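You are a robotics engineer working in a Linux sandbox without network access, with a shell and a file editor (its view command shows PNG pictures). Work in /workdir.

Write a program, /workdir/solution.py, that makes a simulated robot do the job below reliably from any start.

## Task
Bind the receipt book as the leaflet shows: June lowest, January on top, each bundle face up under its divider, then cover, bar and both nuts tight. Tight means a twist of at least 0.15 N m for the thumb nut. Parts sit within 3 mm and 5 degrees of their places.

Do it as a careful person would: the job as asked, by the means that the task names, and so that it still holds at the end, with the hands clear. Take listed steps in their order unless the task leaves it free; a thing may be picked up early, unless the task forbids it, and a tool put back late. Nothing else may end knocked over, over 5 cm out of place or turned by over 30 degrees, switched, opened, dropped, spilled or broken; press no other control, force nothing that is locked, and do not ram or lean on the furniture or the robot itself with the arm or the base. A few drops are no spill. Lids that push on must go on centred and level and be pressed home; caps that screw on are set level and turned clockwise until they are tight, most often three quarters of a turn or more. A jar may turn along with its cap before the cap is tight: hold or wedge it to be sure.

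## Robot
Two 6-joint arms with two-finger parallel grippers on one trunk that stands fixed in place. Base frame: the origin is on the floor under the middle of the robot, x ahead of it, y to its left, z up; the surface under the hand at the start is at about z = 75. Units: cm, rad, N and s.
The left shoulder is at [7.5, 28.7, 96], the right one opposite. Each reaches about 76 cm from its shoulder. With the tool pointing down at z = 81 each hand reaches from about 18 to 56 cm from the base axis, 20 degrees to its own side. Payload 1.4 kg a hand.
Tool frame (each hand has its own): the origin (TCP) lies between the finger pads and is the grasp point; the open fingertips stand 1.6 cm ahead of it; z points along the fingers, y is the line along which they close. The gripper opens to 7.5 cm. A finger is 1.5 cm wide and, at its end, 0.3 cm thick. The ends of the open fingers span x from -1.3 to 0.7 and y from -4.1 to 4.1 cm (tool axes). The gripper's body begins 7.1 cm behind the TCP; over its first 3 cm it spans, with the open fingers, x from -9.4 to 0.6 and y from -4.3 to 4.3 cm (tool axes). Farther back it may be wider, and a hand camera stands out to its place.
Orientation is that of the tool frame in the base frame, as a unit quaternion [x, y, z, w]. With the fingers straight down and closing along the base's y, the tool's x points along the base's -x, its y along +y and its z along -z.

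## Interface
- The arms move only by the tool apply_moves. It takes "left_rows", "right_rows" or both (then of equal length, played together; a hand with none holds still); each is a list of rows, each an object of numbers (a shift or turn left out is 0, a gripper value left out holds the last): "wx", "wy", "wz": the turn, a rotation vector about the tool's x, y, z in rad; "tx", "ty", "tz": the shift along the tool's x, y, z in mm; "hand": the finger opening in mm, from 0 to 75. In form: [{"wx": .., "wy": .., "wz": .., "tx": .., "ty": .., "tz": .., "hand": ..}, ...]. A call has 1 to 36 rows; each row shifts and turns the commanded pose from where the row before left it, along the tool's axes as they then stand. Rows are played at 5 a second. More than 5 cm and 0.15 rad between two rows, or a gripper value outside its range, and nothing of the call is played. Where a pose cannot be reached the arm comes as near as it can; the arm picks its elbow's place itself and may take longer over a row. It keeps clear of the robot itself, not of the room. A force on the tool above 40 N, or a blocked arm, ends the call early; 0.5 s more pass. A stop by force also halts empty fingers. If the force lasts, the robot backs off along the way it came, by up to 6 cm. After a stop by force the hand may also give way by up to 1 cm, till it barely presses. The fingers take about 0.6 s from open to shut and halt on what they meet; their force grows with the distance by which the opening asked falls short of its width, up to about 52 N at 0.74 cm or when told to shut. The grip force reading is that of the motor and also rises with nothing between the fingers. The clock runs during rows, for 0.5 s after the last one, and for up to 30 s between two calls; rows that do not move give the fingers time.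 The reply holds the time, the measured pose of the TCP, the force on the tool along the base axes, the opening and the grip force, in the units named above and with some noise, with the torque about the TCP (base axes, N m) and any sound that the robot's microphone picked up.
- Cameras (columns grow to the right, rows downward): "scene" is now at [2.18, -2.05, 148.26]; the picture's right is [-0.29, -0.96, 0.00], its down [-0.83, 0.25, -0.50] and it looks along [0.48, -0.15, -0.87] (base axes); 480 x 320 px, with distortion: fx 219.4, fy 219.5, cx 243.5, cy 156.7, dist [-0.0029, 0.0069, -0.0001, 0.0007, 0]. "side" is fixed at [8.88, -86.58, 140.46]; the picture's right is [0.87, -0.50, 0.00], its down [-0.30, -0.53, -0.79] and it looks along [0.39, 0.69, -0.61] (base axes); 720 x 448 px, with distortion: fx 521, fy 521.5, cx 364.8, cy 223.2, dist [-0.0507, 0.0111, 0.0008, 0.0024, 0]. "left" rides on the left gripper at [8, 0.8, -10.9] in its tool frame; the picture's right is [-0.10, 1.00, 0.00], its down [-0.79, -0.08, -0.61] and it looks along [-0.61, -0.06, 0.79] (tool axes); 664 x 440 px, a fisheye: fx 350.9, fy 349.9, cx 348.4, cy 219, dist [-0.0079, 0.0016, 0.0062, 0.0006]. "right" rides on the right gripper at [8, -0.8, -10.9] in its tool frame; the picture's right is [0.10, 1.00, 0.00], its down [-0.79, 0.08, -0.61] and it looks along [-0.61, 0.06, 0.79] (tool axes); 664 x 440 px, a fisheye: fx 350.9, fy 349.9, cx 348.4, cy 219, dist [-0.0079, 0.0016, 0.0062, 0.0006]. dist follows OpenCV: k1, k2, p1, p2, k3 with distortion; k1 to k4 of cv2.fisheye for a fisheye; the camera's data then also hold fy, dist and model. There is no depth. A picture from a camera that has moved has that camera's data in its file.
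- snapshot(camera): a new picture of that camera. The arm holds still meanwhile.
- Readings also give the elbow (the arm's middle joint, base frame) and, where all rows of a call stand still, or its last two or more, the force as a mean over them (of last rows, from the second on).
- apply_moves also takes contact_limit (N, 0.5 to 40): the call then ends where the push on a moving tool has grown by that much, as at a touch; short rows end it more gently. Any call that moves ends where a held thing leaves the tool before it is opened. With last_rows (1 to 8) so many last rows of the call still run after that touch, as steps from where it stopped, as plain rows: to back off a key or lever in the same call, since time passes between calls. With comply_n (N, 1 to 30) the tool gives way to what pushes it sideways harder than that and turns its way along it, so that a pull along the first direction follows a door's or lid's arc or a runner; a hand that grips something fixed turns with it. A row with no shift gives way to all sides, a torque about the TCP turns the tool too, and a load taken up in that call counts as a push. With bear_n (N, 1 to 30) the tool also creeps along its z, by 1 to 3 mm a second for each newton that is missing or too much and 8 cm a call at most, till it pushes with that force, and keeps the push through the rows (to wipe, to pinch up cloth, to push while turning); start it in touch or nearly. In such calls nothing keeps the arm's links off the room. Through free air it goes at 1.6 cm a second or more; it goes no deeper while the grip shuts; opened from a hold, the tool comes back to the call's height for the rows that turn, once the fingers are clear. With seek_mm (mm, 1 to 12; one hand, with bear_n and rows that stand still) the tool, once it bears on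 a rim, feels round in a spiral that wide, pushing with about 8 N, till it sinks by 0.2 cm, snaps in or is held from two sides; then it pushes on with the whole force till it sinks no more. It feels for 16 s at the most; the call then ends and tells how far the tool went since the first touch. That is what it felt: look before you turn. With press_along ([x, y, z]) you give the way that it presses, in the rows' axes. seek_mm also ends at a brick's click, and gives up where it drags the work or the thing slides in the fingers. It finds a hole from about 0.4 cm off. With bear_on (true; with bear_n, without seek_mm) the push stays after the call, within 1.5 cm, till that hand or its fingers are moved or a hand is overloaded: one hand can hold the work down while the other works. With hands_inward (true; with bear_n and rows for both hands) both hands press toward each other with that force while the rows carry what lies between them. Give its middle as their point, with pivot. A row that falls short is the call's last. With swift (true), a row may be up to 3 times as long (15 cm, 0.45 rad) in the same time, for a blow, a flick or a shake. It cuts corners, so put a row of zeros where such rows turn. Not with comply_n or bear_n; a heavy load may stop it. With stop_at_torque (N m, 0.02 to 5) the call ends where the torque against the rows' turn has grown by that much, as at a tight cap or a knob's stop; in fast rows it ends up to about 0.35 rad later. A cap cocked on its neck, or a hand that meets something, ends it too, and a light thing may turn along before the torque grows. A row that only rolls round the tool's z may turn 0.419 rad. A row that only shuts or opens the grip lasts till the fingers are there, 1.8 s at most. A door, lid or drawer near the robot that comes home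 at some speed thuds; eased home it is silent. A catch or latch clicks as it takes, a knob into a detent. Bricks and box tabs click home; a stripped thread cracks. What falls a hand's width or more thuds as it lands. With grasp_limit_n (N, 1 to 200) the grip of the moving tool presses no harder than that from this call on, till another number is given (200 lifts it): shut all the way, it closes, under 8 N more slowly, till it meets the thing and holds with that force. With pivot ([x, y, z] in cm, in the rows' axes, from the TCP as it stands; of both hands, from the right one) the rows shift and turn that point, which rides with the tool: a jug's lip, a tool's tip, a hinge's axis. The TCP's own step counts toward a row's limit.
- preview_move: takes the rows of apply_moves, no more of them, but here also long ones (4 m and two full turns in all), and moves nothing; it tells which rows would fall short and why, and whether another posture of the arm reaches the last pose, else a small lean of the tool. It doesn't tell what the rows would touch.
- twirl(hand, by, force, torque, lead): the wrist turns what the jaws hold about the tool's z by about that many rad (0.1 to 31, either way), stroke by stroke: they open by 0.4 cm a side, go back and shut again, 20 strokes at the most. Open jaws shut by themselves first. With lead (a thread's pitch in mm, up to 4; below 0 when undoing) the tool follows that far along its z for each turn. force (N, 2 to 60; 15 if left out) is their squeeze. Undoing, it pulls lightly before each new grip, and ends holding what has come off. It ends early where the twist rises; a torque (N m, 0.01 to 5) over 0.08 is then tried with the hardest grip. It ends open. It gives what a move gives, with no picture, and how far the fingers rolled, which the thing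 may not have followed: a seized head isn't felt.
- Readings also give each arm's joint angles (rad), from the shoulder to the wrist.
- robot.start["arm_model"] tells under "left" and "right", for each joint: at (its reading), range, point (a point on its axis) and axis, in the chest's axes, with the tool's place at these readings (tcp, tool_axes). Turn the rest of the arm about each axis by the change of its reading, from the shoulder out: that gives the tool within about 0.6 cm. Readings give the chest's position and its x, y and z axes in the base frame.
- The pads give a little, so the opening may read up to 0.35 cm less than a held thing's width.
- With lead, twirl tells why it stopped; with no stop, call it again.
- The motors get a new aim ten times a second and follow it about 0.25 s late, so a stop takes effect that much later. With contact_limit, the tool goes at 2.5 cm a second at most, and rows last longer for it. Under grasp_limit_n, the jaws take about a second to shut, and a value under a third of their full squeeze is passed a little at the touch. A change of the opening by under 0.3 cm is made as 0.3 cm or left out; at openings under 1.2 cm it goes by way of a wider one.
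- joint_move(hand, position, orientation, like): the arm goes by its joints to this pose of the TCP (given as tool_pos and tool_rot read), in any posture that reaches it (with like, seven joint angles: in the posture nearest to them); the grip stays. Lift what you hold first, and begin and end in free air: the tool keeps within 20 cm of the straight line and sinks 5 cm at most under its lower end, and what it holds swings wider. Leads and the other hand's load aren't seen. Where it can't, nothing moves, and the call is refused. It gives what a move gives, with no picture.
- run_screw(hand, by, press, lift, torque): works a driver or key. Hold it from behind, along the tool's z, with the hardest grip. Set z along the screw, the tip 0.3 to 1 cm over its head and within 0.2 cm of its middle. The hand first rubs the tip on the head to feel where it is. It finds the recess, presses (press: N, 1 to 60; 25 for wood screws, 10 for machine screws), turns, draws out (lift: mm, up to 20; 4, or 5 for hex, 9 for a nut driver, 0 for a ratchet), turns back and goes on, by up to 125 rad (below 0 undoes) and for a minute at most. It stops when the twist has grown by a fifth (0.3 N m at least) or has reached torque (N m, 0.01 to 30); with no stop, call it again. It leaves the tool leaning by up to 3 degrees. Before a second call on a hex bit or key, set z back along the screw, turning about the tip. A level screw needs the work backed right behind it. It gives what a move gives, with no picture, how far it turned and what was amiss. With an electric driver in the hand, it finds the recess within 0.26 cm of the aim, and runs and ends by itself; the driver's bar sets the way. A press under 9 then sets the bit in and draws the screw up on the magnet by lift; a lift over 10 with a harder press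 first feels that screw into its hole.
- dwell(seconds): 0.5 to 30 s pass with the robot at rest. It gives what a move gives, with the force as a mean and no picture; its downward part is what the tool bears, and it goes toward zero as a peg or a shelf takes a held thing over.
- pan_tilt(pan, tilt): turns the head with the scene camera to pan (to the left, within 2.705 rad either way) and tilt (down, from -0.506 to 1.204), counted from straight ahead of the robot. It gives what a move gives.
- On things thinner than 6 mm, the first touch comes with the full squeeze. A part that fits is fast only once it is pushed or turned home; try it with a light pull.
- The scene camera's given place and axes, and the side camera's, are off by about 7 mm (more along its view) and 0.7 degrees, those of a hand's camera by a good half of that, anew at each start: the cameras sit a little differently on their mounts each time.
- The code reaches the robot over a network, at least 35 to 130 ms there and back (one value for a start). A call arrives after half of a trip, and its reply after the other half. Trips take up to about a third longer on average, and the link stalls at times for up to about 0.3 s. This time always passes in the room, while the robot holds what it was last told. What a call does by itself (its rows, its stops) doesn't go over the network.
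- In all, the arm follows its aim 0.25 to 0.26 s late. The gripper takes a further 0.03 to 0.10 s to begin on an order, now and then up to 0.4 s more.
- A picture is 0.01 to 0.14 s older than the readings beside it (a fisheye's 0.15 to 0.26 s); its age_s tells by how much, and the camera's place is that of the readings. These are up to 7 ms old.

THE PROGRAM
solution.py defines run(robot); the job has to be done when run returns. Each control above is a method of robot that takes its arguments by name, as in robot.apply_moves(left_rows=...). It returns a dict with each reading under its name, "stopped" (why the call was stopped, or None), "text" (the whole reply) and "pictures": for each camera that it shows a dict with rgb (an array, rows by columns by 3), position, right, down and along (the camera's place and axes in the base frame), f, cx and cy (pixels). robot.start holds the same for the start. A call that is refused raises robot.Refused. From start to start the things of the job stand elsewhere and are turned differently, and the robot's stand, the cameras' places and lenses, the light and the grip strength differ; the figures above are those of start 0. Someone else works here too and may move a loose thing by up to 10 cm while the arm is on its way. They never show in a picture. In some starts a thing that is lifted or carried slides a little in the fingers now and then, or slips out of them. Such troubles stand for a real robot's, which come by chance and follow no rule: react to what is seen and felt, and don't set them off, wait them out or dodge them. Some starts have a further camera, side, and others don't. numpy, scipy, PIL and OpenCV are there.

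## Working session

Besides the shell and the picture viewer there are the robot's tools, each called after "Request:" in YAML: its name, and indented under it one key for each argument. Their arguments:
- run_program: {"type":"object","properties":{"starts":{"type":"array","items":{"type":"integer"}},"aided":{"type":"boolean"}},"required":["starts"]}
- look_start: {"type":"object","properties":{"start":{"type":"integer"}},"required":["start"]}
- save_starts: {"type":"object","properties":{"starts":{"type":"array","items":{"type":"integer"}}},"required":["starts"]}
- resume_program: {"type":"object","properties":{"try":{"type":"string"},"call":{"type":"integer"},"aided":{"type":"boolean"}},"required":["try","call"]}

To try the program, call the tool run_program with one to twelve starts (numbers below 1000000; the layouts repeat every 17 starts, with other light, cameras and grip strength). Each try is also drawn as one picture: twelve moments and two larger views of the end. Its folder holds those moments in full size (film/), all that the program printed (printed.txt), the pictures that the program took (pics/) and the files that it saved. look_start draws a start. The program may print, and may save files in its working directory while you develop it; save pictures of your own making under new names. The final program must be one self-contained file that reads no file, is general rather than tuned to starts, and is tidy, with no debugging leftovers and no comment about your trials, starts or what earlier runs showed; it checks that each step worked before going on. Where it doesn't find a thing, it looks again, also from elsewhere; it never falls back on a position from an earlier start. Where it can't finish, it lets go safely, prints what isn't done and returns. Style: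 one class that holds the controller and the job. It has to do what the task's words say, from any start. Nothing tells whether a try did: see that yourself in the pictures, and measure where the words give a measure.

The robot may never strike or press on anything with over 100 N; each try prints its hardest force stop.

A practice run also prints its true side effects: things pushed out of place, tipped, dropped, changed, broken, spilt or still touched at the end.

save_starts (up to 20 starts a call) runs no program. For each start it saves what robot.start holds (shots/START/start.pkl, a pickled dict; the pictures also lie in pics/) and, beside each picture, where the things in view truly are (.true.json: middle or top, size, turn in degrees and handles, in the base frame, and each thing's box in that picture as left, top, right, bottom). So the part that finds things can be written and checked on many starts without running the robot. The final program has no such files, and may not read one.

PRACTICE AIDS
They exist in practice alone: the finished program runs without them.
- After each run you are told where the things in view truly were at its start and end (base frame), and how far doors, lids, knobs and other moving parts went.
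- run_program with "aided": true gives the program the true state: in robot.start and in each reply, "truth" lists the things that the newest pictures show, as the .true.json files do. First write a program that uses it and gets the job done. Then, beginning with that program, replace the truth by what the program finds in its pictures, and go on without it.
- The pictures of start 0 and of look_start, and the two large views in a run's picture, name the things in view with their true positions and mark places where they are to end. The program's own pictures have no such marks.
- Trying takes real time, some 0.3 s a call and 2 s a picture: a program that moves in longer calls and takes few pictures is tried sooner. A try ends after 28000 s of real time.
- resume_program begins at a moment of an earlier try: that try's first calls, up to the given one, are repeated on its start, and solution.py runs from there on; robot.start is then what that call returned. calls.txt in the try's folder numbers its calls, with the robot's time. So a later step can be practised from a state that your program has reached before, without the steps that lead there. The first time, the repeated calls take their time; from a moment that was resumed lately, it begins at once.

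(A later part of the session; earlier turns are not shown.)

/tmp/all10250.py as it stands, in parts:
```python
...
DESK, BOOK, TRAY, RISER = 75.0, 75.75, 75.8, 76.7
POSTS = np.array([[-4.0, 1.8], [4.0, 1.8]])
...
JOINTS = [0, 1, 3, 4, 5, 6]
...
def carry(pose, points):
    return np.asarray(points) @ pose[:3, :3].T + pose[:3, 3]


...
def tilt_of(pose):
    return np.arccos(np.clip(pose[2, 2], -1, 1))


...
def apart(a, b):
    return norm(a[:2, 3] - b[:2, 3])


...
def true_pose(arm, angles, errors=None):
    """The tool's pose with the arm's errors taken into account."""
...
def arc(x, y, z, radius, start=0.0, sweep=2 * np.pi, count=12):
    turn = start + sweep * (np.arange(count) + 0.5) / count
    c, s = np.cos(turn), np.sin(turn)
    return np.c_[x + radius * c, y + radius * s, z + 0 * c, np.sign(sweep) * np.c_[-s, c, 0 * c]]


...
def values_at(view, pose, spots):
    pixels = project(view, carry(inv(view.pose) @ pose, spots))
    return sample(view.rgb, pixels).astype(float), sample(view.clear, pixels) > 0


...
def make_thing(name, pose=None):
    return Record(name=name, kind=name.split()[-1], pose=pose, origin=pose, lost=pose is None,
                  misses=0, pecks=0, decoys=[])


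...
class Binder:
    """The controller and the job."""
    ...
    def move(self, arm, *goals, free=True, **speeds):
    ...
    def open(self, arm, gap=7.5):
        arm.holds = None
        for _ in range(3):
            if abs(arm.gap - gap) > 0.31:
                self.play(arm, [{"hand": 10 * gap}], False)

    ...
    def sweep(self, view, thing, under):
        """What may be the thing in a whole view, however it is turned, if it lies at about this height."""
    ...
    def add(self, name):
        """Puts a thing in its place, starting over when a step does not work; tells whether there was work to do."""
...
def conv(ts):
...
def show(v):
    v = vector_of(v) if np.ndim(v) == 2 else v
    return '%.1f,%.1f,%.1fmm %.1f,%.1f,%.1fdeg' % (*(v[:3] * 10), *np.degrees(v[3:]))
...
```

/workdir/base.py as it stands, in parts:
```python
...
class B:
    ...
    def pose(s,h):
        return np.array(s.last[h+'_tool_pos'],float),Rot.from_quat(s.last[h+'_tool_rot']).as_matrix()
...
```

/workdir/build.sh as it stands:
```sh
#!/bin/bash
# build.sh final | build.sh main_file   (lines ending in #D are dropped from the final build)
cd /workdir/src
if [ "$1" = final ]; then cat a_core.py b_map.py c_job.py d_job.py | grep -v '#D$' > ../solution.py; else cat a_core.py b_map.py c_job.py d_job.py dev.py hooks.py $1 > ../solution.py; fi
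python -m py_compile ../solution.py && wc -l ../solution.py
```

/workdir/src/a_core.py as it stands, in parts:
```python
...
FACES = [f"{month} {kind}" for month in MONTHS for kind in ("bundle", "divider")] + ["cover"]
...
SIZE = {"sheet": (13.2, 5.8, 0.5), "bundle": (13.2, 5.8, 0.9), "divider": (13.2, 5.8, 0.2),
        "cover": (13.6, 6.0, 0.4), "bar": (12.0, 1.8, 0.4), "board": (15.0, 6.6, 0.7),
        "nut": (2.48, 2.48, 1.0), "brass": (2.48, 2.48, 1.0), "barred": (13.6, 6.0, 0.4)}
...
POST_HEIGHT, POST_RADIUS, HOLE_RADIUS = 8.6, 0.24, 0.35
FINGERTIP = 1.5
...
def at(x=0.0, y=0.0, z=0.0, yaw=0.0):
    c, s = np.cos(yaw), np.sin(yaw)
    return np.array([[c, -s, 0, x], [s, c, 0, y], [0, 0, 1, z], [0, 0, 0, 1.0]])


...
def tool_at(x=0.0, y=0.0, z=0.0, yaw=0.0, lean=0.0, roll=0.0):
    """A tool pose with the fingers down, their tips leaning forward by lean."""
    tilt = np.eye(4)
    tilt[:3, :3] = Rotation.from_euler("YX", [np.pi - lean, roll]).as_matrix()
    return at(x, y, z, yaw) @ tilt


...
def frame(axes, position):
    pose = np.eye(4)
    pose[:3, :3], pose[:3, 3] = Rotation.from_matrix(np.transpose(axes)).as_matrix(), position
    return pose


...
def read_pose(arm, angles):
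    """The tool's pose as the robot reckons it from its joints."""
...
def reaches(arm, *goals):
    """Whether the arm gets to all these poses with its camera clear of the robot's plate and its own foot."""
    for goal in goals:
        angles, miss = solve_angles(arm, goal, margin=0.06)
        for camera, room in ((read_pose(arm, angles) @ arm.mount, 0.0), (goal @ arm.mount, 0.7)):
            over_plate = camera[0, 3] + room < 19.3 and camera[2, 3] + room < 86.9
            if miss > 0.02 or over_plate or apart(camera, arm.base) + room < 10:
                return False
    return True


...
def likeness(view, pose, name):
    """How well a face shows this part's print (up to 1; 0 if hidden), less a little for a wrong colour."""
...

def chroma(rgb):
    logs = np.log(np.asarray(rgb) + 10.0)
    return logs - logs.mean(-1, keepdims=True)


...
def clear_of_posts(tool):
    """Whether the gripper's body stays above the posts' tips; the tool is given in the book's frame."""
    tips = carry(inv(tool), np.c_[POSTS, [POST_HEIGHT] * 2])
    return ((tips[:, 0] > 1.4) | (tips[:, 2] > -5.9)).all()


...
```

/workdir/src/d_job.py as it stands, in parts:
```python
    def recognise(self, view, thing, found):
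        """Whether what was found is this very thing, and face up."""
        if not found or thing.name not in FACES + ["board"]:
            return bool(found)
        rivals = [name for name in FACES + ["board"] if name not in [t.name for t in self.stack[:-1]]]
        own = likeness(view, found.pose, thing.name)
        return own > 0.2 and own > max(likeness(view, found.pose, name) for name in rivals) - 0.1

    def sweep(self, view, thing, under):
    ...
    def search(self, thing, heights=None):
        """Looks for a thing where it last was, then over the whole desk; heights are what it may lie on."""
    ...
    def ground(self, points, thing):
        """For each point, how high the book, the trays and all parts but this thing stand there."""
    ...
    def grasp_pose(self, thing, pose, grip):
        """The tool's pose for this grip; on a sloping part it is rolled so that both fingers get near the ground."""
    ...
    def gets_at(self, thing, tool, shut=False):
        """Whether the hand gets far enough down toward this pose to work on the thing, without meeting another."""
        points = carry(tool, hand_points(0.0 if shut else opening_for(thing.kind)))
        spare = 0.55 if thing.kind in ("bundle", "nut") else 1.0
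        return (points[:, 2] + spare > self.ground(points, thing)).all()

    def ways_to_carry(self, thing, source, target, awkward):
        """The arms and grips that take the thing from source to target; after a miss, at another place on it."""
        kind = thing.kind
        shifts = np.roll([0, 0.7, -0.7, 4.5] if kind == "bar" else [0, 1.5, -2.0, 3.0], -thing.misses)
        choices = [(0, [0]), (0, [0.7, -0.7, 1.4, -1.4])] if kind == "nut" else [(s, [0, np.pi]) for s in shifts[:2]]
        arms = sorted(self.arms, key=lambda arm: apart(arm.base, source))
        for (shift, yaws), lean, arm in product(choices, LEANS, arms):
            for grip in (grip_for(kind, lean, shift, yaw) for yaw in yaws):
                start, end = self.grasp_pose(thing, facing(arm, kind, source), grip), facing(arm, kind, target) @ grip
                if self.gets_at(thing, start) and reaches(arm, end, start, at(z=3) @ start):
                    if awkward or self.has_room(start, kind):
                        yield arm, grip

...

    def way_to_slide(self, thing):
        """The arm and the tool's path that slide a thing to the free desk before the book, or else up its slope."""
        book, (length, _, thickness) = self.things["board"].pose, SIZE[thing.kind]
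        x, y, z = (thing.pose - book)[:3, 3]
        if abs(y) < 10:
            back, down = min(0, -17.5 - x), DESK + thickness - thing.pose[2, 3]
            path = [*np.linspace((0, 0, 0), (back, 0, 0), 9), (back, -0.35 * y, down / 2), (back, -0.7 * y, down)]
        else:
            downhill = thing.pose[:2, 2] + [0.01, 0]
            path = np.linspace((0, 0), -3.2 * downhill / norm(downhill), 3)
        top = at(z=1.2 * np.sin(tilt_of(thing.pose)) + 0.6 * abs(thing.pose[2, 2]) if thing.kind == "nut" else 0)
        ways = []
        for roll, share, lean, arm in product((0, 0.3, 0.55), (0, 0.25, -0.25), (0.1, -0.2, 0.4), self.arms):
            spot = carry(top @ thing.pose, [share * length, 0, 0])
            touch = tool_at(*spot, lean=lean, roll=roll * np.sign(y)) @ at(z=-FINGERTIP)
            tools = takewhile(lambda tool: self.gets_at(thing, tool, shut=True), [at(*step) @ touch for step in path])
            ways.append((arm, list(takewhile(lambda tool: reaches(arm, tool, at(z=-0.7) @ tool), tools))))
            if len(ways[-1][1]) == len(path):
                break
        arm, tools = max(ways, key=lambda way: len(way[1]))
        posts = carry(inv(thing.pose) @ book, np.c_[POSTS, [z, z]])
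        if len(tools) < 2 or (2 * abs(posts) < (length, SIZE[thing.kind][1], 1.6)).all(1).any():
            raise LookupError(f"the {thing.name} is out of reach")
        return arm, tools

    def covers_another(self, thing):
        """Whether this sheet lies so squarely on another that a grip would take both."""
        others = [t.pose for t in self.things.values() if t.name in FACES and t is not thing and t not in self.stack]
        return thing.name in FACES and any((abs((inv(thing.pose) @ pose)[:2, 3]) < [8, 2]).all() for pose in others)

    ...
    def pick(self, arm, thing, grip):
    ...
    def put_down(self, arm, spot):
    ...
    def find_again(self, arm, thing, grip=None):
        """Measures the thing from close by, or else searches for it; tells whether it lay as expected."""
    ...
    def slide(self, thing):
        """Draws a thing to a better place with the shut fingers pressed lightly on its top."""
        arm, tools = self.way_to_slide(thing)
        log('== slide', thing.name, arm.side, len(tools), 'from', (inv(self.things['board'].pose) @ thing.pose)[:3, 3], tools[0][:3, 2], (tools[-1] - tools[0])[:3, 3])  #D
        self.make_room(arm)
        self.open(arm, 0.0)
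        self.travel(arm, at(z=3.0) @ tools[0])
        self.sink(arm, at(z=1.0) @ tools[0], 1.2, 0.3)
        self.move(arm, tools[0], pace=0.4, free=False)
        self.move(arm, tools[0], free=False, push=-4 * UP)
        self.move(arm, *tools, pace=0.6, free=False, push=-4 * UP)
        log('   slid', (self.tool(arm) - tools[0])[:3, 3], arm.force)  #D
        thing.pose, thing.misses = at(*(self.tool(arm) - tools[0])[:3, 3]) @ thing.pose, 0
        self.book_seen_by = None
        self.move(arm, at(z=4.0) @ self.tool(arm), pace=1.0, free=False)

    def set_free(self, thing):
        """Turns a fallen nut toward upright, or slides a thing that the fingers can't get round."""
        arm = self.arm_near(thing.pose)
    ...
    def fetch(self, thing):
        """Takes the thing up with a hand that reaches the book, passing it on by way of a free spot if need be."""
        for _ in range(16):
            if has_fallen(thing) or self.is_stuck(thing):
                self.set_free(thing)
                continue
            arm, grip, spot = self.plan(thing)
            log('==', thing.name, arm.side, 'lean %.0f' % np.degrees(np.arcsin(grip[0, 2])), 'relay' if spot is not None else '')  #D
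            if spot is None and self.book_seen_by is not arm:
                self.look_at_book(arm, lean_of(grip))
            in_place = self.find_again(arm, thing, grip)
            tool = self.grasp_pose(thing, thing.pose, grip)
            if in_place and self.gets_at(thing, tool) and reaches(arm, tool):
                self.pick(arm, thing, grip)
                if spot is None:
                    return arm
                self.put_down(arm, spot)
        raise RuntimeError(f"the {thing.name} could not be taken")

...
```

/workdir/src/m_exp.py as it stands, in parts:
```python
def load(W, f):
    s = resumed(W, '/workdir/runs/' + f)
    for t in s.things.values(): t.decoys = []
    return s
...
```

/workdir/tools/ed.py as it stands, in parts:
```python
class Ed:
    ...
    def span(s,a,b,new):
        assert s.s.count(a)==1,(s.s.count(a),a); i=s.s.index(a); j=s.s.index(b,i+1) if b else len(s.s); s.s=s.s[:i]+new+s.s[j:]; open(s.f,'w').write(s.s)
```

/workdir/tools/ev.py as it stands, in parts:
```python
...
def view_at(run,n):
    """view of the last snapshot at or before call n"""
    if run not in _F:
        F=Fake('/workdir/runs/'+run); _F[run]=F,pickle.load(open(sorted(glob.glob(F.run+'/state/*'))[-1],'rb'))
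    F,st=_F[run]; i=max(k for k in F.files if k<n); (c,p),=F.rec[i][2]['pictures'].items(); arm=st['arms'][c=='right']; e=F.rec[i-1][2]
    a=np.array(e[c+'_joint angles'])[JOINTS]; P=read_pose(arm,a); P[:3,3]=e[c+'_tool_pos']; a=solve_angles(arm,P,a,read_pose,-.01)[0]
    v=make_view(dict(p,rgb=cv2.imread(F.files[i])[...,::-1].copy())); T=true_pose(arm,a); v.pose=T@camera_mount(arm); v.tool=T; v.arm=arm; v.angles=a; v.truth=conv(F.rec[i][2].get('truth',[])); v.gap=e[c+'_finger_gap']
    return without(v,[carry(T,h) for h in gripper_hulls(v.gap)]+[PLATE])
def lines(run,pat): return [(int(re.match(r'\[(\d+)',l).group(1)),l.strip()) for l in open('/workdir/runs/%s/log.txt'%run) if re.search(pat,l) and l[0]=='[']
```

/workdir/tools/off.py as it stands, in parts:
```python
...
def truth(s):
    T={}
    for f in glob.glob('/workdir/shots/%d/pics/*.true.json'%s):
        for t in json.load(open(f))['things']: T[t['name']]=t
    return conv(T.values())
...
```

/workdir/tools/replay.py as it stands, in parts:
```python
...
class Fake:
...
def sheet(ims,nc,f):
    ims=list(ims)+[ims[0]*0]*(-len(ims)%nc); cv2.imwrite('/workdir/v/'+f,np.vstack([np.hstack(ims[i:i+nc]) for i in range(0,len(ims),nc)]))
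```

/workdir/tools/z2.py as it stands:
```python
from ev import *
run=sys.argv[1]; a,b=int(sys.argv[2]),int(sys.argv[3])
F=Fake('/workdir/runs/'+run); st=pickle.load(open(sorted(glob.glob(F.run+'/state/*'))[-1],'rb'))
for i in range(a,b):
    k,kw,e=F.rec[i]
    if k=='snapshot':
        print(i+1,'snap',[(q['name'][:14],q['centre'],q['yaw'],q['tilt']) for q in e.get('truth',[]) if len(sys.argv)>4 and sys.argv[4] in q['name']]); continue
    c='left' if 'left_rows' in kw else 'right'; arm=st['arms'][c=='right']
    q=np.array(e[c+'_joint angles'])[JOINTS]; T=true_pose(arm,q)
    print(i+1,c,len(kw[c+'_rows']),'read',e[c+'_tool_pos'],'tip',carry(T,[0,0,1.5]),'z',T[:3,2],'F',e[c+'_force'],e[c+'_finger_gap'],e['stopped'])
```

View /workdir/v/a.png

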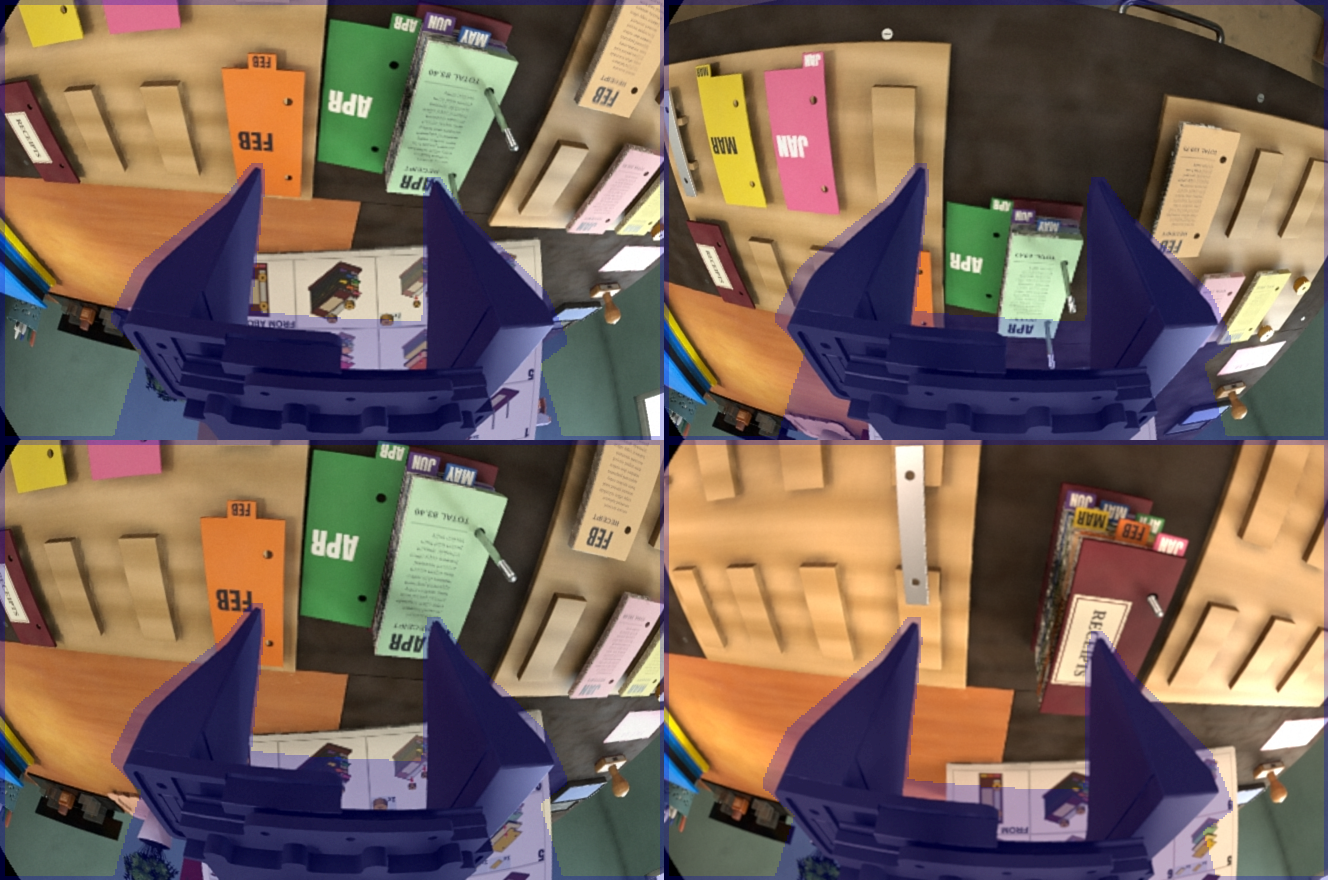

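```bash
cd /workdir/tools; for r in ../runs/024_*; do echo -n "$(basename $r): "; grep -E 'searched bar|DROP bar' $r/log.txt | head -3 | cut -c1-75 | tr '\n' '|'; echo; done; cat > z7.py <<'E'
from ev import *
from multiprocessing import Pool
def holes(v,P):
    out=[]
    for x in (-4,4):
        a,sa=values_at(v,P,arc(x,0,0,.17)[:,:3]); b,sb=values_at(v,P,arc(x,0,0,.62)[:,:3])
        out.append(norm(a.mean(0)-b.mean(0))/ (norm(b.std(0))+4) if sa.all() else np.nan)
    return out
def job(a):
    run,n=a; v=view_at(run,n)
    st=pickle.load(open(glob.glob('/workdir/runs/%s/state/*_bar.pkl'%run)[0],'rb')); b=Binder.__new__(Binder); vars(b).update(st)
    F=Fake('/workdir/runs/'+run); G_=b.things['board'].pose@inv(conv(F.start['truth'])['board'])
    t=make_thing('bar'); out=[]
    for under in (DESK+.3,RISER,RISER+1.2,BOOK+7):
        for f in b.sweep(v,t,under):
            good='bar' in v.truth and apart(G_@v.truth['bar'],f.pose)<2.5
            out.append((run,n,good,f.pose,f.quality,f.worst,f.seen,holes(v,f.pose),norm((f.pose-v.pose)[:3,3])))
    return out
J=[]
for r in sorted(glob.glob('/workdir/runs/024_*')):
    run=os.path.basename(r); s=glob.glob(r+'/state/*_bar.pkl')
    if s:
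        n0=int(os.path.basename(s[0])[:4]); F=Fake(r); ks=[k+1 for k in F.files if k>=n0]
        J+=[(run,k) for k in ks[:3]]+[(run,n) for n,l in lines(run,'searched bar') if n not in ks[:3]]
print(len(J))
with Pool(os.cpu_count()) as p: R=sum(p.map(job,J),[])
pickle.dump(R,open('/tmp/bars.pkl','wb'))
for g in (True,False):
    print(g); seen=set()
    for r in R:
        k=(r[0],r[1],round(r[3][0,3]/3),round(r[3][1,3]/3))
        if r[2]==g and k not in seen: seen.add(k); print(r[0][9:],r[1],r[3][:3,3].round(),'t%.0f q%.2f w%.2f'%(np.degrees(tilt_of(r[3])),r[4],r[5]),np.round(r[7],1),'d%.0f'%r[8],end=' ; ')
E
nproc; time OMP_NUM_THREADS=1 python z7.py
```

```text
024_start0: 
024_start103: 
024_start105: [735 987]    searched bar 340.7,-450.1,769.4mm 2.6,-1.9,0.3deg|
024_start107: 
024_start11: [865 1356]    searched bar 277.0,-503.4,776.2mm -18.0,3.6,-0.4deg|[883 1391] DROP bar 11 hand [-2.74 -6.28 11.6 ] true [([37.0, -24.9, 76.9],|[888 1395]    searched bar 476.1,-26.0,744.0mm -54.6,-3.9,-8.7deg|
024_start110: [749 1082]    searched bar 286.2,-347.9,772.3mm 0.9,1.4,0.1deg|[770 1122]    searched bar 288.5,-346.6,767.7mm 0.2,-3.7,0.9deg|
024_start13: [819 1244]    searched bar 586.3,-558.2,755.0mm -30.6,30.9,-85.1deg|[848 1313]    searched bar 562.8,-528.1,774.3mm 32.1,30.0,89.2deg|[871 1353]    searched bar 520.8,-528.1,824.1mm 37.4,35.3,88.1deg|
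024_start16: [749 1011]    searched bar 342.4,-350.7,770.1mm 0.7,-1.6,0.6deg|[764 1042] DROP bar 9 hand [ -5.08 -12.06  11.25] true [([40.1, -15.0, 76.0|[769 1046]    searched bar 351.1,104.3,768.7mm -47.7,-2.8,-1.6deg|
024_start2: [993 1612]    searched bar 300.7,-446.7,772.4mm 1.1,1.3,0.9deg|
024_start43: 
024_start46: 
024_start58: 
2
30
True
105 735 [ 34. -45.  77.] t3 q1.00 w1.00 [58.3 17.4] d25 ; 105 738 [ 34. -45.  77.] t1 q0.97 w0.83 [18.1 10.6] d19 ; 11 865 [ 28. -50.  77.] t16 q0.93 w0.75 [67.8 16.6] d24 ; 11 868 [ 28. -51.  77.] t1 q0.93 w0.67 [17.8 10.1] d18 ; 11 871 [ 28. -50.  77.] t4 q0.95 w0.75 [18.6 14.3] d18 ; 11 888 [ 37. -25.  76.] t17 q0.82 w0.50 [17.4 14.4] d25 ; 11 1036 [ 36. -25.  78.] t3 q0.92 w0.75 [15.6  9. ] d32 ; 110 749 [ 29. -35.  77.] t3 q0.95 w0.75 [46.3 26.9] d25 ; 110 752 [ 29. -35.  77.] t5 q0.92 w0.75 [23.3 10.9] d20 ; 110 755 [ 29. -35.  77.] t5 q0.95 w0.75 [28.8 11.4] d19 ; 110 770 [ 29. -35.  77.] t4 q1.00 w1.00 [41.7 11. ] d26 ; 16 749 [ 34. -35.  77.] t2 q0.96 w0.83 [60.5 17.5] d24 ; 16 752 [ 34. -35.  77.] t1 q0.92 w0.80 [10.6 12.6] d18 ; 16 769 [ 41. -15.  76.] t2 q0.95 w0.75 [23.5 14.1] d26 ; 16 769 [ 40. -15.  77.] t9 q0.93 w0.75 [21.9 14. ] d25 ; 2 993 [ 30. -45.  77.] t2 q1.00 w1.00 [65.4 26.8] d24 ; 2 996 [ 30. -45.  77.] t1 q0.92 w0.67 [16.2 15.1] d18 ; False
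105 735 [ 49. -41.  83.] t36 q0.95 w0.75 [0.1 0.3] d29 ; 105 738 [ 39. -29.  83.] t29 q0.93 w0.75 [0.1 1. ] d25 ; 105 750 [ 69. -19.  76.] t31 q0.88 w0.50 [0.1 0.2] d42 ; 105 750 [60.  9. 75.] t41 q0.96 w0.75 [0.3 0.7] d36 ; 11 865 [ 44. -47.  83.] t40 q0.94 w0.75 [0.3 0.4] d27 ; 11 868 [ 31. -35.  83.] t29 q0.98 w0.92 [0.4 0.2] d23 ; 11 888 [ 53. -16.  84.] t30 q0.90 w0.50 [0.4 0.5] d30 ; 11 897 [53.  2. 76.] t45 q0.99 w0.92 [0.1 0.3] d30 ; 11 897 [ 43. -18.  79.] t48 q0.90 w0.76 [0.  0.5] d26 ; 11 897 [46.  3. 83.] t46 q1.00 w1.00 [0.9 0.2] d20 ; 11 935 [53.  2. 76.] t51 q0.95 w0.75 [0.2 1.3] d28 ; 11 935 [63.  4. 77.] t36 q1.00 w1.00 [1.  0.2] d34 ; 11 958 [53.  2. 76.] t52 q1.00 w1.00 [1.  0.4] d27 ; 11 958 [71.  5. 83.] t9 q0.85 w0.68 [2.6 3. ] d37 ; 11 988 [ 47. -23.  83.] t50 q0.93 w0.75 [0.3 0.2] d24 ; 11 1000 [44. -4. 77.] t51 q1.00 w1.00 [0.3 0.2] d27 ; 11 1000 [44. -5. 77.] t51 q0.95 w0.75 [0.2 0.8] d26 ; 11 1000 [43. -6. 79.] t51 q1.00 w1.00 [0.2 0.9] d24 ; 11 1036 [ 39. -20.  77.] t57 q0.80 w0.64 [0.1 0.1] d32 ; 110 749 [ 45. -31.  83.] t40 q0.96 w0.75 [0.1 0.6] d28 ; 110 752 [ 35. -18.  83.] t29 q0.94 w0.96 [0.1 1. ] d27 ; 110 755 [ 34. -18.  83.] t30 q0.95 w0.50 [0.1 0.8] d26 ; 110 770 [ 54. -33.  75.] t38 q0.93 w0.75 [0.2 0.5] d41 ; 110 770 [ 52. -32.  77.] t39 q0.90 w0.50 [0.2 0.1] d39 ; 110 770 [ 45. -32.  83.] t39 q1.00 w1.00 [0.2 0.1] d30 ; 13 819 [ 60. -17.  75.] t39 q0.99 w0.96 [0.2 0.3] d42 ; 13 819 [ 59. -56.  76.] t39 q1.00 w1.00 [1.  1.1] d38 ; 13 819 [ 57. -54.  77.] t39 q1.00 w1.00 [0.6 1.1] d36 ; 13 819 [ 55. -53.  78.] t40 q1.00 w1.00 [1.1 0.6] d33 ; 13 819 [ 55. -57.  83.] t44 q1.00 w1.00 [0.3 0.2] d33 ; 13 819 [ 50. -48.  83.] t40 q0.89 w0.50 [1.2 nan] d25 ; 13 819 [ 43. -20.  83.] t38 q1.00 w1.00 [0.6 1.1] d26 ; 13 822 [ 51. -32.  75.] t43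 q0.82 w0.50 [0.1 0.3] d24 ; 13 822 [ 61. -64.  77.] t47 q0.86 w0.50 [0.3 0.2] d28 ; 13 822 [ 55. -69.  77.] t45 q0.88 w0.50 [nan 0.8] d28 ; 13 822 [ 56. -56.  78.] t44 q0.94 w0.75 [0.2 nan] d20 ; 13 822 [ 50. -49.  84.] t45 q0.86 w0.73 [0.4 nan] d10 ; 13 848 [ 58. -50.  76.] t39 q0.92 w0.50 [0.5 0.5] d33 ; 13 848 [ 55. -51.  78.] t39 q0.95 w0.75 [0.9 0.6] d29 ; 13 848 [ 56. -31.  78.] t39 q1.00 w1.00 [0.7 0.4] d36 ; 13 848 [ 56. -33.  78.] t39 q1.00 w1.00 [0.1 0.2] d35 ; 13 871 [ 57. -72.  77.] t43 q1.00 w1.00 [0.1 0.7] d33 ; 13 871 [ 52. -53.  82.] t46 q0.96 w0.75 [0.4 0.2] d20 ; 13 880 [ 56. -71.  84.] t28 q0.86 w0.62 [0.1 0.5] d29 ; 13 880 [ 52. -53.  83.] t46 q0.90 w0.50 [0.8 0.5] d20 ; 16 749 [ 46. -22.  76.] t50 q0.88 w0.50 [0.1 0.5] d32 ; 16 749 [ 47. -22.  76.] t50 q0.89 w0.50 [0.3 0.3] d33 ; 16 752 [ 38. -20.  83.] t26 q1.00 w1.00 [0.2 nan] d24 ; 16 769 [ 59. -12.  76.] t37 q0.89 w0.50 [0.1 0.4] d37 ; 16 769 [35. 11. 77.] t48 q0.95 w0.75 [0.5 0.1] d30 ; 2 996 [ 37. -63.  84.] t30 q0.76 w0.50 [0.7 1.2] d25 ; 2 996 [ 40. -67.  83.] t29 q0.78 w0.58 [nan 0.2] d30 ; 2 1008 [53.  9. 76.] t43 q0.96 w0.75 [0.8 0.4] d32 ; 
real	3m15.833s
user	5m52.532s
sys	0m12.443s
```

```bash
cd /workdir/tools; cat > z6.py <<'E'
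from ev import *
ims=[]
for a in sys.argv[1:]:
    r,n=a.split(':'); v=view_at(r,int(n)); ims.append(v.rgb[:330,60:620,::-1].copy())
sheet(ims,2,'a.png')
E
python z6.py 024_start103:392 024_start103:557 024_start103:609 024_start58:196; python z2.py 024_start103 557 566 'green div' | cut -c1-140;  python z2.py 024_start103 608 612 'green div' | cut -c1-140
```

```text
558 right 5 read [40.97, -9.35, 81.14] tip [41.37 -9.68 79.1 ] z [ 0.31  0.38 -0.87] F [2.1, 0.1, -0.5] 7.48 None
559 right 2 read [40.78, -9.51, 80.55] tip [41.15 -9.81 78.52] z [ 0.3   0.38 -0.87] F [0.4, -0.3, 0.9] 7.48 None
560 right 2 read [40.77, -9.37, 79.99] tip [41.17 -9.66 77.96] z [ 0.3   0.39 -0.87] F [-1.0, 0.1, -0.8] 7.48 None
561 right 2 read [40.76, -9.23, 79.67] tip [41.18 -9.46 77.7 ] z [ 0.3   0.38 -0.87] F [-1.1, -0.9, 0.8] 7.48 None
562 right 2 read [40.66, -9.32, 78.98] tip [41.1  -9.65 76.98] z [ 0.29  0.38 -0.88] F [-0.1, -0.1, 0.9] 7.48 None
563 right 4 read [40.84, -9.36, 78.69] tip [41.26 -9.62 76.67] z [ 0.3   0.39 -0.87] F [-1.7, -1.0, 5.9] 7.44 None
564 right 2 read [40.92, -9.67, 78.03] tip [ 41.39 -10.    76.06] z [ 0.31  0.37 -0.88] F [-1.6, -2.3, 3.0] 0.0 None
565 right 1 read [40.92, -9.68, 78.03] tip [ 41.39 -10.    76.06] z [ 0.31  0.37 -0.88] F [-1.7, -2.0, 3.1] 0.0 None
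566 right 1 read [41.22, -8.54, 78.89] tip [41.68 -8.74 76.87] z [ 0.31  0.42 -0.85] F [-1.6, 0.8, 4.8] 7.44 None
609 snap [('green divider', [41.8, -6.5, 76.8], -100.0, 22)]
610 right 4 read [43.26, -5.61, 82.14] tip [43.03 -6.03 80.27] z [-0.05  0.35 -0.94] F [1.4, 1.5, 4.2] 7.44 None
611 right 4 read [43.28, -5.68, 82.02] tip [42.97 -6.11 80.08] z [-0.05  0.35 -0.93] F [0.9, 3.6, 9.9] 7.4 None
612 right 8 read [42.33, -6.19, 85.76] tip [41.93 -6.59 83.91] z [-0.11  0.32 -0.94] F [-0.7, 0.8, 0.1] 7.48 None
```

View /workdir/v/a.png

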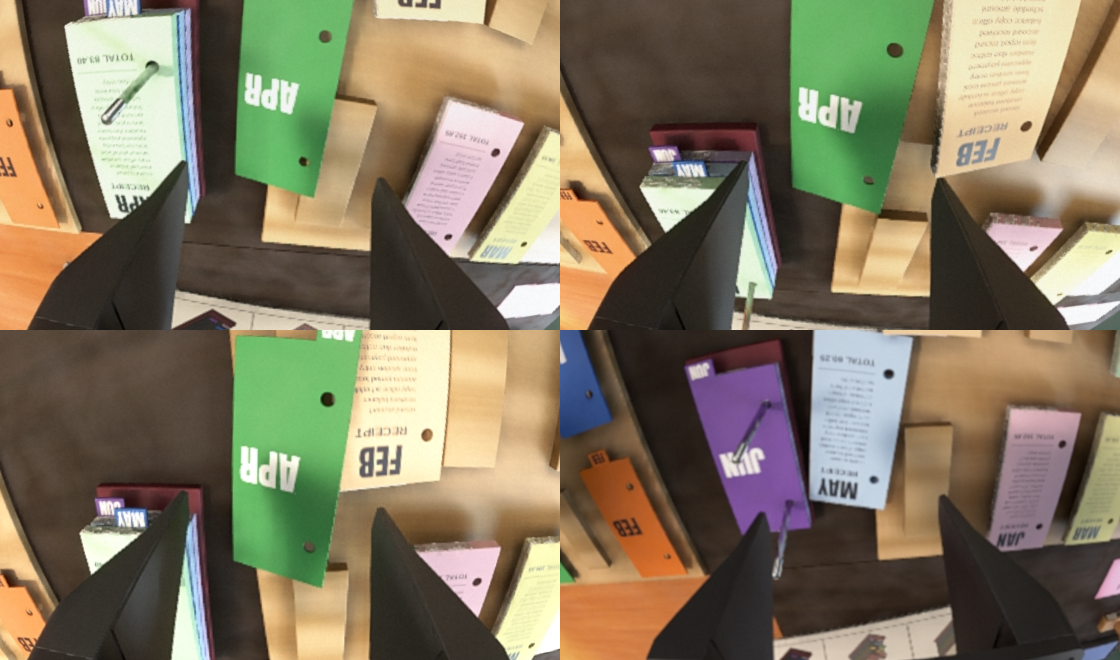

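```bash
cd /workdir/tools; cat > z8.py <<'E'
from ev import *
run='024_start103'; F=Fake('/workdir/runs/'+run); st=pickle.load(open(glob.glob(F.run+'/state/*April_divider*')[0],'rb')); arm=st['arms'][1]
Gq=st['things']['board'].pose@inv(conv(F.rec[max(k for k in F.files if k<345)][2]['truth'])['board'])
for n in (563,582,610,611,616,622,627,633):
    k=max(k for k in F.files if k<n); B=Gq@conv(F.rec[k][2]['truth'])['board']; e=F.rec[n-1][2]
    T=true_pose(arm,np.array(e['right_joint angles'])[JOINTS])
    print(n,'book',show(inv(st['things']['board'].pose)@B),'posts in tool',carry(inv(T)@B,np.c_[POSTS,[8.6]*2]).ravel(),'F tool',T[:3,:3].T@e['right_force'])
E
python z8.py; python - <<'E'
import cv2,glob
fs=sorted(glob.glob('/workdir/runs/024_start103/film/*')); print(fs[:14])
im=cv2.imread('/workdir/start0/pics/000_side.png'); print(im.shape)
cv2.imwrite('/workdir/v/a.png',cv2.resize(im[20:300,120:520],None,fx=2.5,fy=2.5,interpolation=cv2.INTER_CUBIC))
E
```

```text
563 book 0.0,-0.0,0.0mm -0.0,-0.0,-0.0deg posts in tool [ -8.03  -2.39  -6.08 -15.64  -2.1   -3.65] F tool [-0.07  1.48 -6.04]
582 book -2.8,12.2,0.0mm -0.0,-0.0,-9.0deg posts in tool [ -9.32  -1.43  -5.85 -17.16  -2.42  -4.6 ] F tool [  1.    -0.17 -10.54]
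610 book -2.8,13.1,0.0mm -0.0,-0.0,-10.0deg posts in tool [ -4.19  -5.35  -5.31 -12.14  -5.27  -6.19] F tool [-0.73  3.03 -3.48]
611 book -2.8,13.1,0.0mm -0.0,-0.0,-10.0deg posts in tool [ -4.22  -5.18  -5.47 -12.17  -5.08  -6.36] F tool [ 0.68  6.83 -8.04]
616 book -3.8,12.2,0.0mm -0.0,-0.0,-9.0deg posts in tool [ -5.44  -4.69  -4.06 -13.34  -4.19  -5.22] F tool [  4.36   3.95 -13.32]
622 book -3.8,12.2,0.0mm -0.0,-0.0,-9.0deg posts in tool [ -4.82  -5.45  -5.56 -12.81  -5.27  -5.77] F tool [  2.79   6.51 -12.36]
627 book -3.8,12.2,0.0mm -0.0,-0.0,-9.0deg posts in tool [ -5.84  -4.9   -4.21 -13.83  -4.56  -3.95] F tool [ 1.91  3.9  -9.6 ]
633 book -3.8,12.2,0.0mm -0.0,-0.0,-9.0deg posts in tool [ -5.57  -5.33  -4.39 -13.56  -5.03  -4.09] F tool [  4.7    6.83 -16.4 ]
['/workdir/runs/024_start103/film/00_0s.png', '/workdir/runs/024_start103/film/01_46s.png', '/workdir/runs/024_start103/film/02_124s.png', '/workdir/runs/024_start103/film/03_174s.png', '/workdir/runs/024_start103/film/04_252s.png', '/workdir/runs/024_start103/film/05_395s.png', '/workdir/runs/024_start103/film/06_550s.png', '/workdir/runs/024_start103/film/07_864s.png', '/workdir/runs/024_start103/film/08_1010s.png', '/workdir/runs/024_start103/film/09_1180s.png', '/workdir/runs/024_start103/film/10_1453s.png', '/workdir/runs/024_start103/film/11_1618s.png']
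(448, 720, 3)
```

View /workdir/v/a.png

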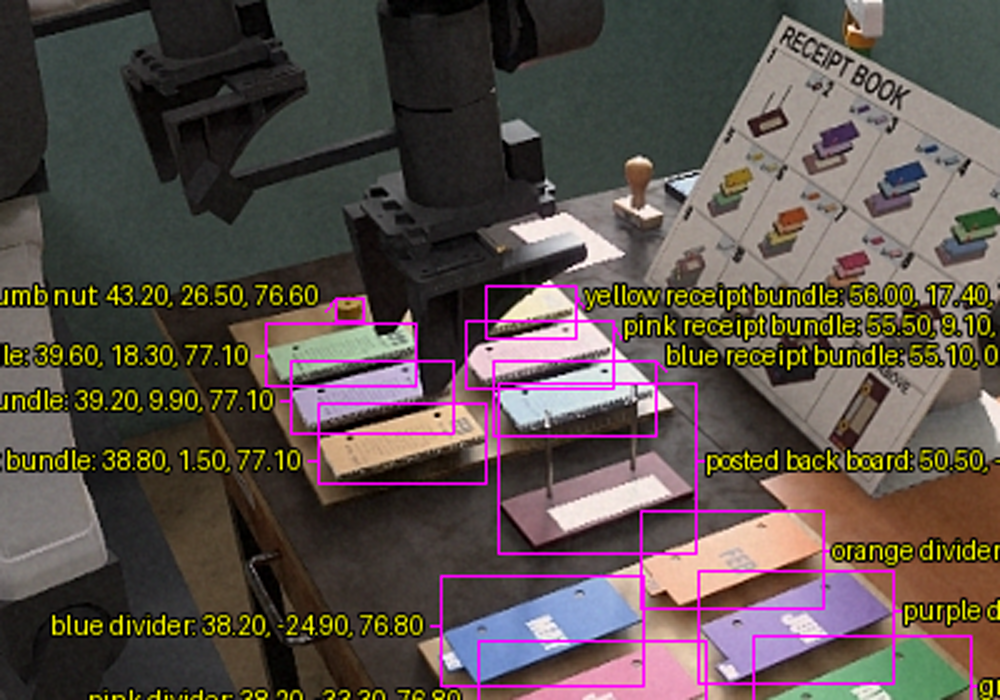

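```bash
cd /workdir/tools; cat ed.py; cat > e21.py <<'E'
from ed import Ed
a=Ed('a_core.py'); d=Ed('d_job.py')
a('''    """Whether the arm gets to all these poses with its camera clear of the robot's plate and its own foot."""''',
  '''    """Whether the arm gets to all these poses with hand and camera clear of the robot's plate and its own foot."""''')
a('''        for camera, room in ((read_pose(arm, angles) @ arm.mount, 0.0), (goal @ arm.mount, 0.7)):
            over_plate = camera[0, 3] + room < 19.3 and camera[2, 3] + room < 86.9
''','''        for tool, room in ((read_pose(arm, angles), 0.0), (goal, 0.7)):
            camera, wrist = tool @ arm.mount, tool @ at(-4.4)
            over_plate = camera[0, 3] + room < 19.3 and camera[2, 3] + room < 86.9 or wrist[0, 3] + room < 24.2
''')
a('''def chroma(rgb):''','''def shows_a_hole(view, bar):
    """Whether a hole stands out from the face of what may be the bar; a riser's edge has none."""
    for x, _ in POSTS:
        (hole, seen), (rim, _) = (values_at(view, bar, arc(x, 0, 0, radius)[:, :3]) for radius in (0.17, 0.62))
        if seen.all() and norm(hole.mean(0) - rim.mean(0)) > 4.5 * (norm(rim.std(0)) + 4):
            return True
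    return False


def chroma(rgb):''')
a('''    """Whether the gripper's body stays above the posts' tips; the tool is given in the book's frame."""
    tips = carry(inv(tool), np.c_[POSTS, [POST_HEIGHT] * 2])
    return ((tips[:, 0] > 1.4) | (tips[:, 2] > -5.9)).all()
''','''    """Whether the gripper's body stays off the posts' tips; the tool is given in the book's frame."""
    x, y, z = carry(inv(tool), np.c_[POSTS, [POST_HEIGHT] * 2]).T
    return ((x > 1.4) | (x < -10.4) | (abs(y) > 6.0) | (z > -5.9)).all()
''')
d('''        if not found or thing.name not in FACES + ["board"]:
            return bool(found)
        rivals = [name for name in FACES + ["board"] if name not in [t.name for t in self.stack[:-1]]]
        own = likeness(view, found.pose, thing.name)
        return own > 0.2 and own > max(likeness(view, found.pose, name) for name in rivals) - 0.1
''','''        if not found or thing.kind == "bar":
            return bool(found) and shows_a_hole(view, found.pose)
        rivals = {*FACES, "board"} - {t.name for t in [thing, *self.stack[:-1]]}
        # In doubt, a sheet is the one that is known to lie there.
        there = [t.name for t in self.things.values() if t.name in FACES and not t.lost and apart(t.pose, found.pose) < 3]
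        best = max(likeness(view, found.pose, name) + (0.1 if name in there else -0.1) for name in rivals)
        return likeness(view, found.pose, thing.name) > max(best, 0.2)
''')
d('''        spare = 0.55 if thing.kind in ("bundle", "nut") else 1.0
        return (points[:, 2] + spare > self.ground(points, thing)).all()
''','''        spare = 0.55 if shut or thing.kind in ("bundle", "nut") else 1.0
        off_posts = clear_of_posts(at(z=0.4) @ inv(self.things["board"].pose) @ tool)
        return off_posts and (points[:, 2] + spare > self.ground(points, thing)).all()
''')
d('''        shifts = np.roll([0, 0.7, -0.7, 4.5] if kind == "bar" else [0, 1.5, -2.0, 3.0], -thing.misses)
        choices = [(0, [0]), (0, [0.7, -0.7, 1.4, -1.4])] if kind == "nut" else [(s, [0, np.pi]) for s in shifts[:2]]
''','''        shifts = np.roll([0, 0.7, -0.7, 4.5] if kind == "bar" else [0, 1.5, -2.0, 3.0], -thing.misses)
        shifts = [*shifts, -3.2, -4.6, 5.0] if awkward and target[2, 3] < BOOK + POST_HEIGHT else shifts[:2]
        choices = [(0, [0]), (0, [0.7, -0.7, 1.4, -1.4])] if kind == "nut" else [(s, [0, np.pi]) for s in shifts]
''')
d.span('    def way_to_slide(self, thing):','    def covers_another(','''    def slides_for(self, thing):
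        """Where fingertips may start, and their path, to slide a thing out before the book, or else up its slope."""
        (x, y), (length, width, thickness) = (thing.pose - self.things["board"].pose)[:2, 3], SIZE[thing.kind]
        downhill = thing.pose[:2, 2] + [0.01, 0]
        path = np.linspace((0, 0), -3.2 * downhill / norm(downhill), 3)
        if abs(y) < 11:
            back, down = min(0, -17.5 - x), DESK + thickness - thing.pose[2, 3]
            path = [*np.linspace((0, 0, 0), (back, 0, 0), 12), (back, -0.35 * y, down / 2), (back, -0.7 * y, down)]
            far_end = 0.5 / max(abs(thing.pose[0, :2]) / (length, width))
            for share in (0.12, 0, -0.12) if back < -3 and thing.kind != "nut" else ():
                behind = thing.pose[None, :3, 3] + (far_end + 1.5, share * width * np.sign(y), 0)
                behind[:, 2] = self.ground(behind, thing)
                if carry(inv(thing.pose), behind)[0, 2] < -0.1:
                    yield behind[0], path[:-2]
        top = at(z=1.2 * np.sin(tilt_of(thing.pose)) + 0.6 * abs(thing.pose[2, 2]) if thing.kind == "nut" else 0)
        for share in (0, 0.25, -0.25):
            yield carry(top @ thing.pose, [share * length, 0, 0]), path

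    def way_to_slide(self, thing):
        """The arm and the tool's path that push a thing from behind or, failing that, drag it by its top."""
        book, ways = self.things["board"].pose, []
        _, y, z = (thing.pose - book)[:3, 3]
        for (spot, path), roll, lean, arm in product(self.slides_for(thing), (0, 0.3, 0.55), (0.1, -0.2, 0.4, 0.55),
                                                     self.arms):
            touch = tool_at(*spot, lean=lean, roll=roll * np.sign(y)) @ at(z=-FINGERTIP)
            tools = takewhile(lambda tool: self.gets_at(thing, tool, shut=True), [at(*step) @ touch for step in path])
            tools = list(takewhile(lambda tool: reaches(arm, tool, at(z=-0.7) @ tool), tools))
            ways.append((len(tools) / len(path), arm, tools))
            if len(tools) == len(path):
                break
        _, arm, tools = max(ways, key=lambda way: way[0])
        posts = carry(inv(thing.pose) @ book, np.c_[POSTS, [z, z]])
        if len(tools) < 2 or (2 * abs(posts) < (*SIZE[thing.kind][:2], 1.6)).all(1).any():
            raise LookupError(f"the {thing.name} is out of reach")
        return arm, tools

''')
d('''        """Draws a thing to a better place with the shut fingers pressed lightly on its top."""''',
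  '''        """Slides a thing to a better place with the shut fingers, which press down lightly, and finds it there."""''')
d('''        self.move(arm, at(z=4.0) @ self.tool(arm), pace=1.0, free=False)

    def set_free''','''        self.move(arm, at(z=4.0) @ self.tool(arm), pace=1.0, free=False)
        self.search(thing)

    def set_free''')
d('''            in_place = self.find_again(arm, thing, grip)
            tool = self.grasp_pose(thing, thing.pose, grip)
            if in_place and self.gets_at(thing, tool) and reaches(arm, tool):
                self.pick(arm, thing, grip)
                if spot is None:
                    return arm
                self.put_down(arm, spot)
''','''            if not self.find_again(arm, thing, grip):
                continue
            tool = self.grasp_pose(thing, thing.pose, grip)
            if not (self.gets_at(thing, tool) and reaches(arm, tool)):
                thing.misses += tilt_of(thing.pose) > 0.04
                continue
            self.pick(arm, thing, grip)
            if spot is None:
                return arm
            self.put_down(arm, spot)
''')
E
python e21.py; cd ..; ./build.sh m_drop.py; cat tools/u4.py tools/u6.py; grep -n "def covers_another" src/d_job.py
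```

```text
class Ed:
    def __init__(s,f): s.f='/workdir/src/'+f; s.s=open(s.f).read()
    def __call__(s,a,b):
        assert s.s.count(a)==1,(s.s.count(a),a); s.s=s.s.replace(a,b); open(s.f,'w').write(s.s)
    def span(s,a,b,new):
        assert s.s.count(a)==1,(s.s.count(a),a); i=s.s.index(a); j=s.s.index(b,i+1) if b else len(s.s); s.s=s.s[:i]+new+s.s[j:]; open(s.f,'w').write(s.s)
1738 ../solution.py
from ev import *
import time
from multiprocessing import Pool
def one(s):
    st=pickle.load(open(sorted(glob.glob('/workdir/runs/011_start7/state/*'))[0],'rb')); F=Fake('/workdir/runs/011_start7')
    import json
    T={}
    for f in glob.glob('/workdir/shots/%d/pics/*.true.json'%s):
        d=json.load(open(f)); T.update(conv(d if isinstance(d,list) else d.get('things',d)))
    b=Binder(F); out=[]; t0=time.time()
    for n in ['board']+ORDER:
        k=n.split()[-1]; P=T.get('nut' if k=='nut' else n)
        if n=='near nut' or P is None: P=level(T['board']@at(11,38),76.8)
        b.things[n]=make_thing(n,P)
    b.risers=[level(b.things[n].pose,RISER) for n in FACES]
    for n in ORDER:
        t=b.things[n]; k=t.kind
        while 1:
            try: arm,g,spot=b.plan(t); assert not b.is_stuck(t)
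            except LookupError: out.append('XX '); break
            sh=(g@at(z=FINGERTIP))[0,3]
            out.append('%s%.0f%s%s'%(arm.side[0],np.degrees(np.arcsin(g[0,2])),"'" if abs(sh)>.1 else '',('>' if spot[2,3]-SIZE[k][2]>76 else '_') if spot is not None else ' '))
            t.pose=spot if spot is not None else b.things['board'].pose
            if spot is None: break
        if k=='nut':
            arm,g,a,e=b.way_to_turn(T['board']@on_posts(t,7.6)); out.append('(%s%.0f %.1f %.1f) '%(arm.side[0],np.degrees(lean_of(g)),a,e))
    return '%2d %s %.0fs'%(s,''.join(out),time.time()-t0)
for r in Pool(2).map(one,(0,1,2,3,5,7,8,9,11,13,16)): print(r)
from ev import *
import time,json
from multiprocessing import Pool
CASES=[('June bundle',-3,6.1,76.7,0),('May divider',-6,-6.4,75.6,-8),('April bundle',-4,7.1,76.4,8),('March divider',-4,-7.4,76.3,-21),('January bundle',1,8.5,76.9,18),('cover',1,-6.0,75.8,8),('May bundle',3,6.3,76.35,9),('bar',-2,-6.6,75.4,0),('bar',0,-4.5,75.4,0),('February bundle',-10,8.9,76.85,20),('April divider',3,-24.8,76.5,-11),('far nut',2,4.7,76,0),('far nut',2,7,76,0),('June divider',0,-4.6,76.2,22),('March bundle',4,24.9,78.05,-22)]
def one(s):
    F=Fake('/workdir/runs/011_start7'); T={}; out=[]
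    for f in glob.glob('/workdir/shots/%d/pics/*.true.json'%s):
        d=json.load(open(f)); T.update(conv(d if isinstance(d,list) else d.get('things',d)))
    for name,x,y,z,r in CASES:
        b=Binder(F); t0=time.time()
        for n in ['board']+FACES: b.things[n]=make_thing(n,T[n] if n in T else level(T['board']@at(4,-38),77))
        b.risers=[level(b.things[n].pose,RISER) for n in FACES]; b.stack=[b.things.setdefault(k,make_thing(k,T['board'])) for k in ORDER[:ORDER.index(name)]]
        for t in b.stack: t.pose=T['board']
        t=b.things[name]=make_thing(name,level(T['board']@at(x,y),z)@rolled(np.radians(r))); o=''
        try:
            for _ in range(3):
                if not b.is_stuck(t): break
                arm,tools=b.way_to_slide(t); o+='D%s%d/%.0f '%(arm.side[0],len(tools),np.degrees(tools[0][1,2])); t.pose=at(*(tools[-1]-tools[0])[:3,3])@t.pose
                if len(tools)==11: t.pose=level(t.pose)
            arm,g,spot=b.plan(t); o+='%s%.0f r%.0f%s'%(arm.side[0],np.degrees(lean_of(g)),np.degrees(b.grasp_pose(t,t.pose,g)[2,1]),'>' if spot is not None else '')
        except LookupError: o+='XX'
        out.append('%s(%.0fs)'%(o,time.time()-t0))
    return '%2d '%s+' | '.join(out)
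for r in Pool(2).map(one,(0,2,7,8,13,16)): print(r)
209:    def covers_another(self, thing):
```

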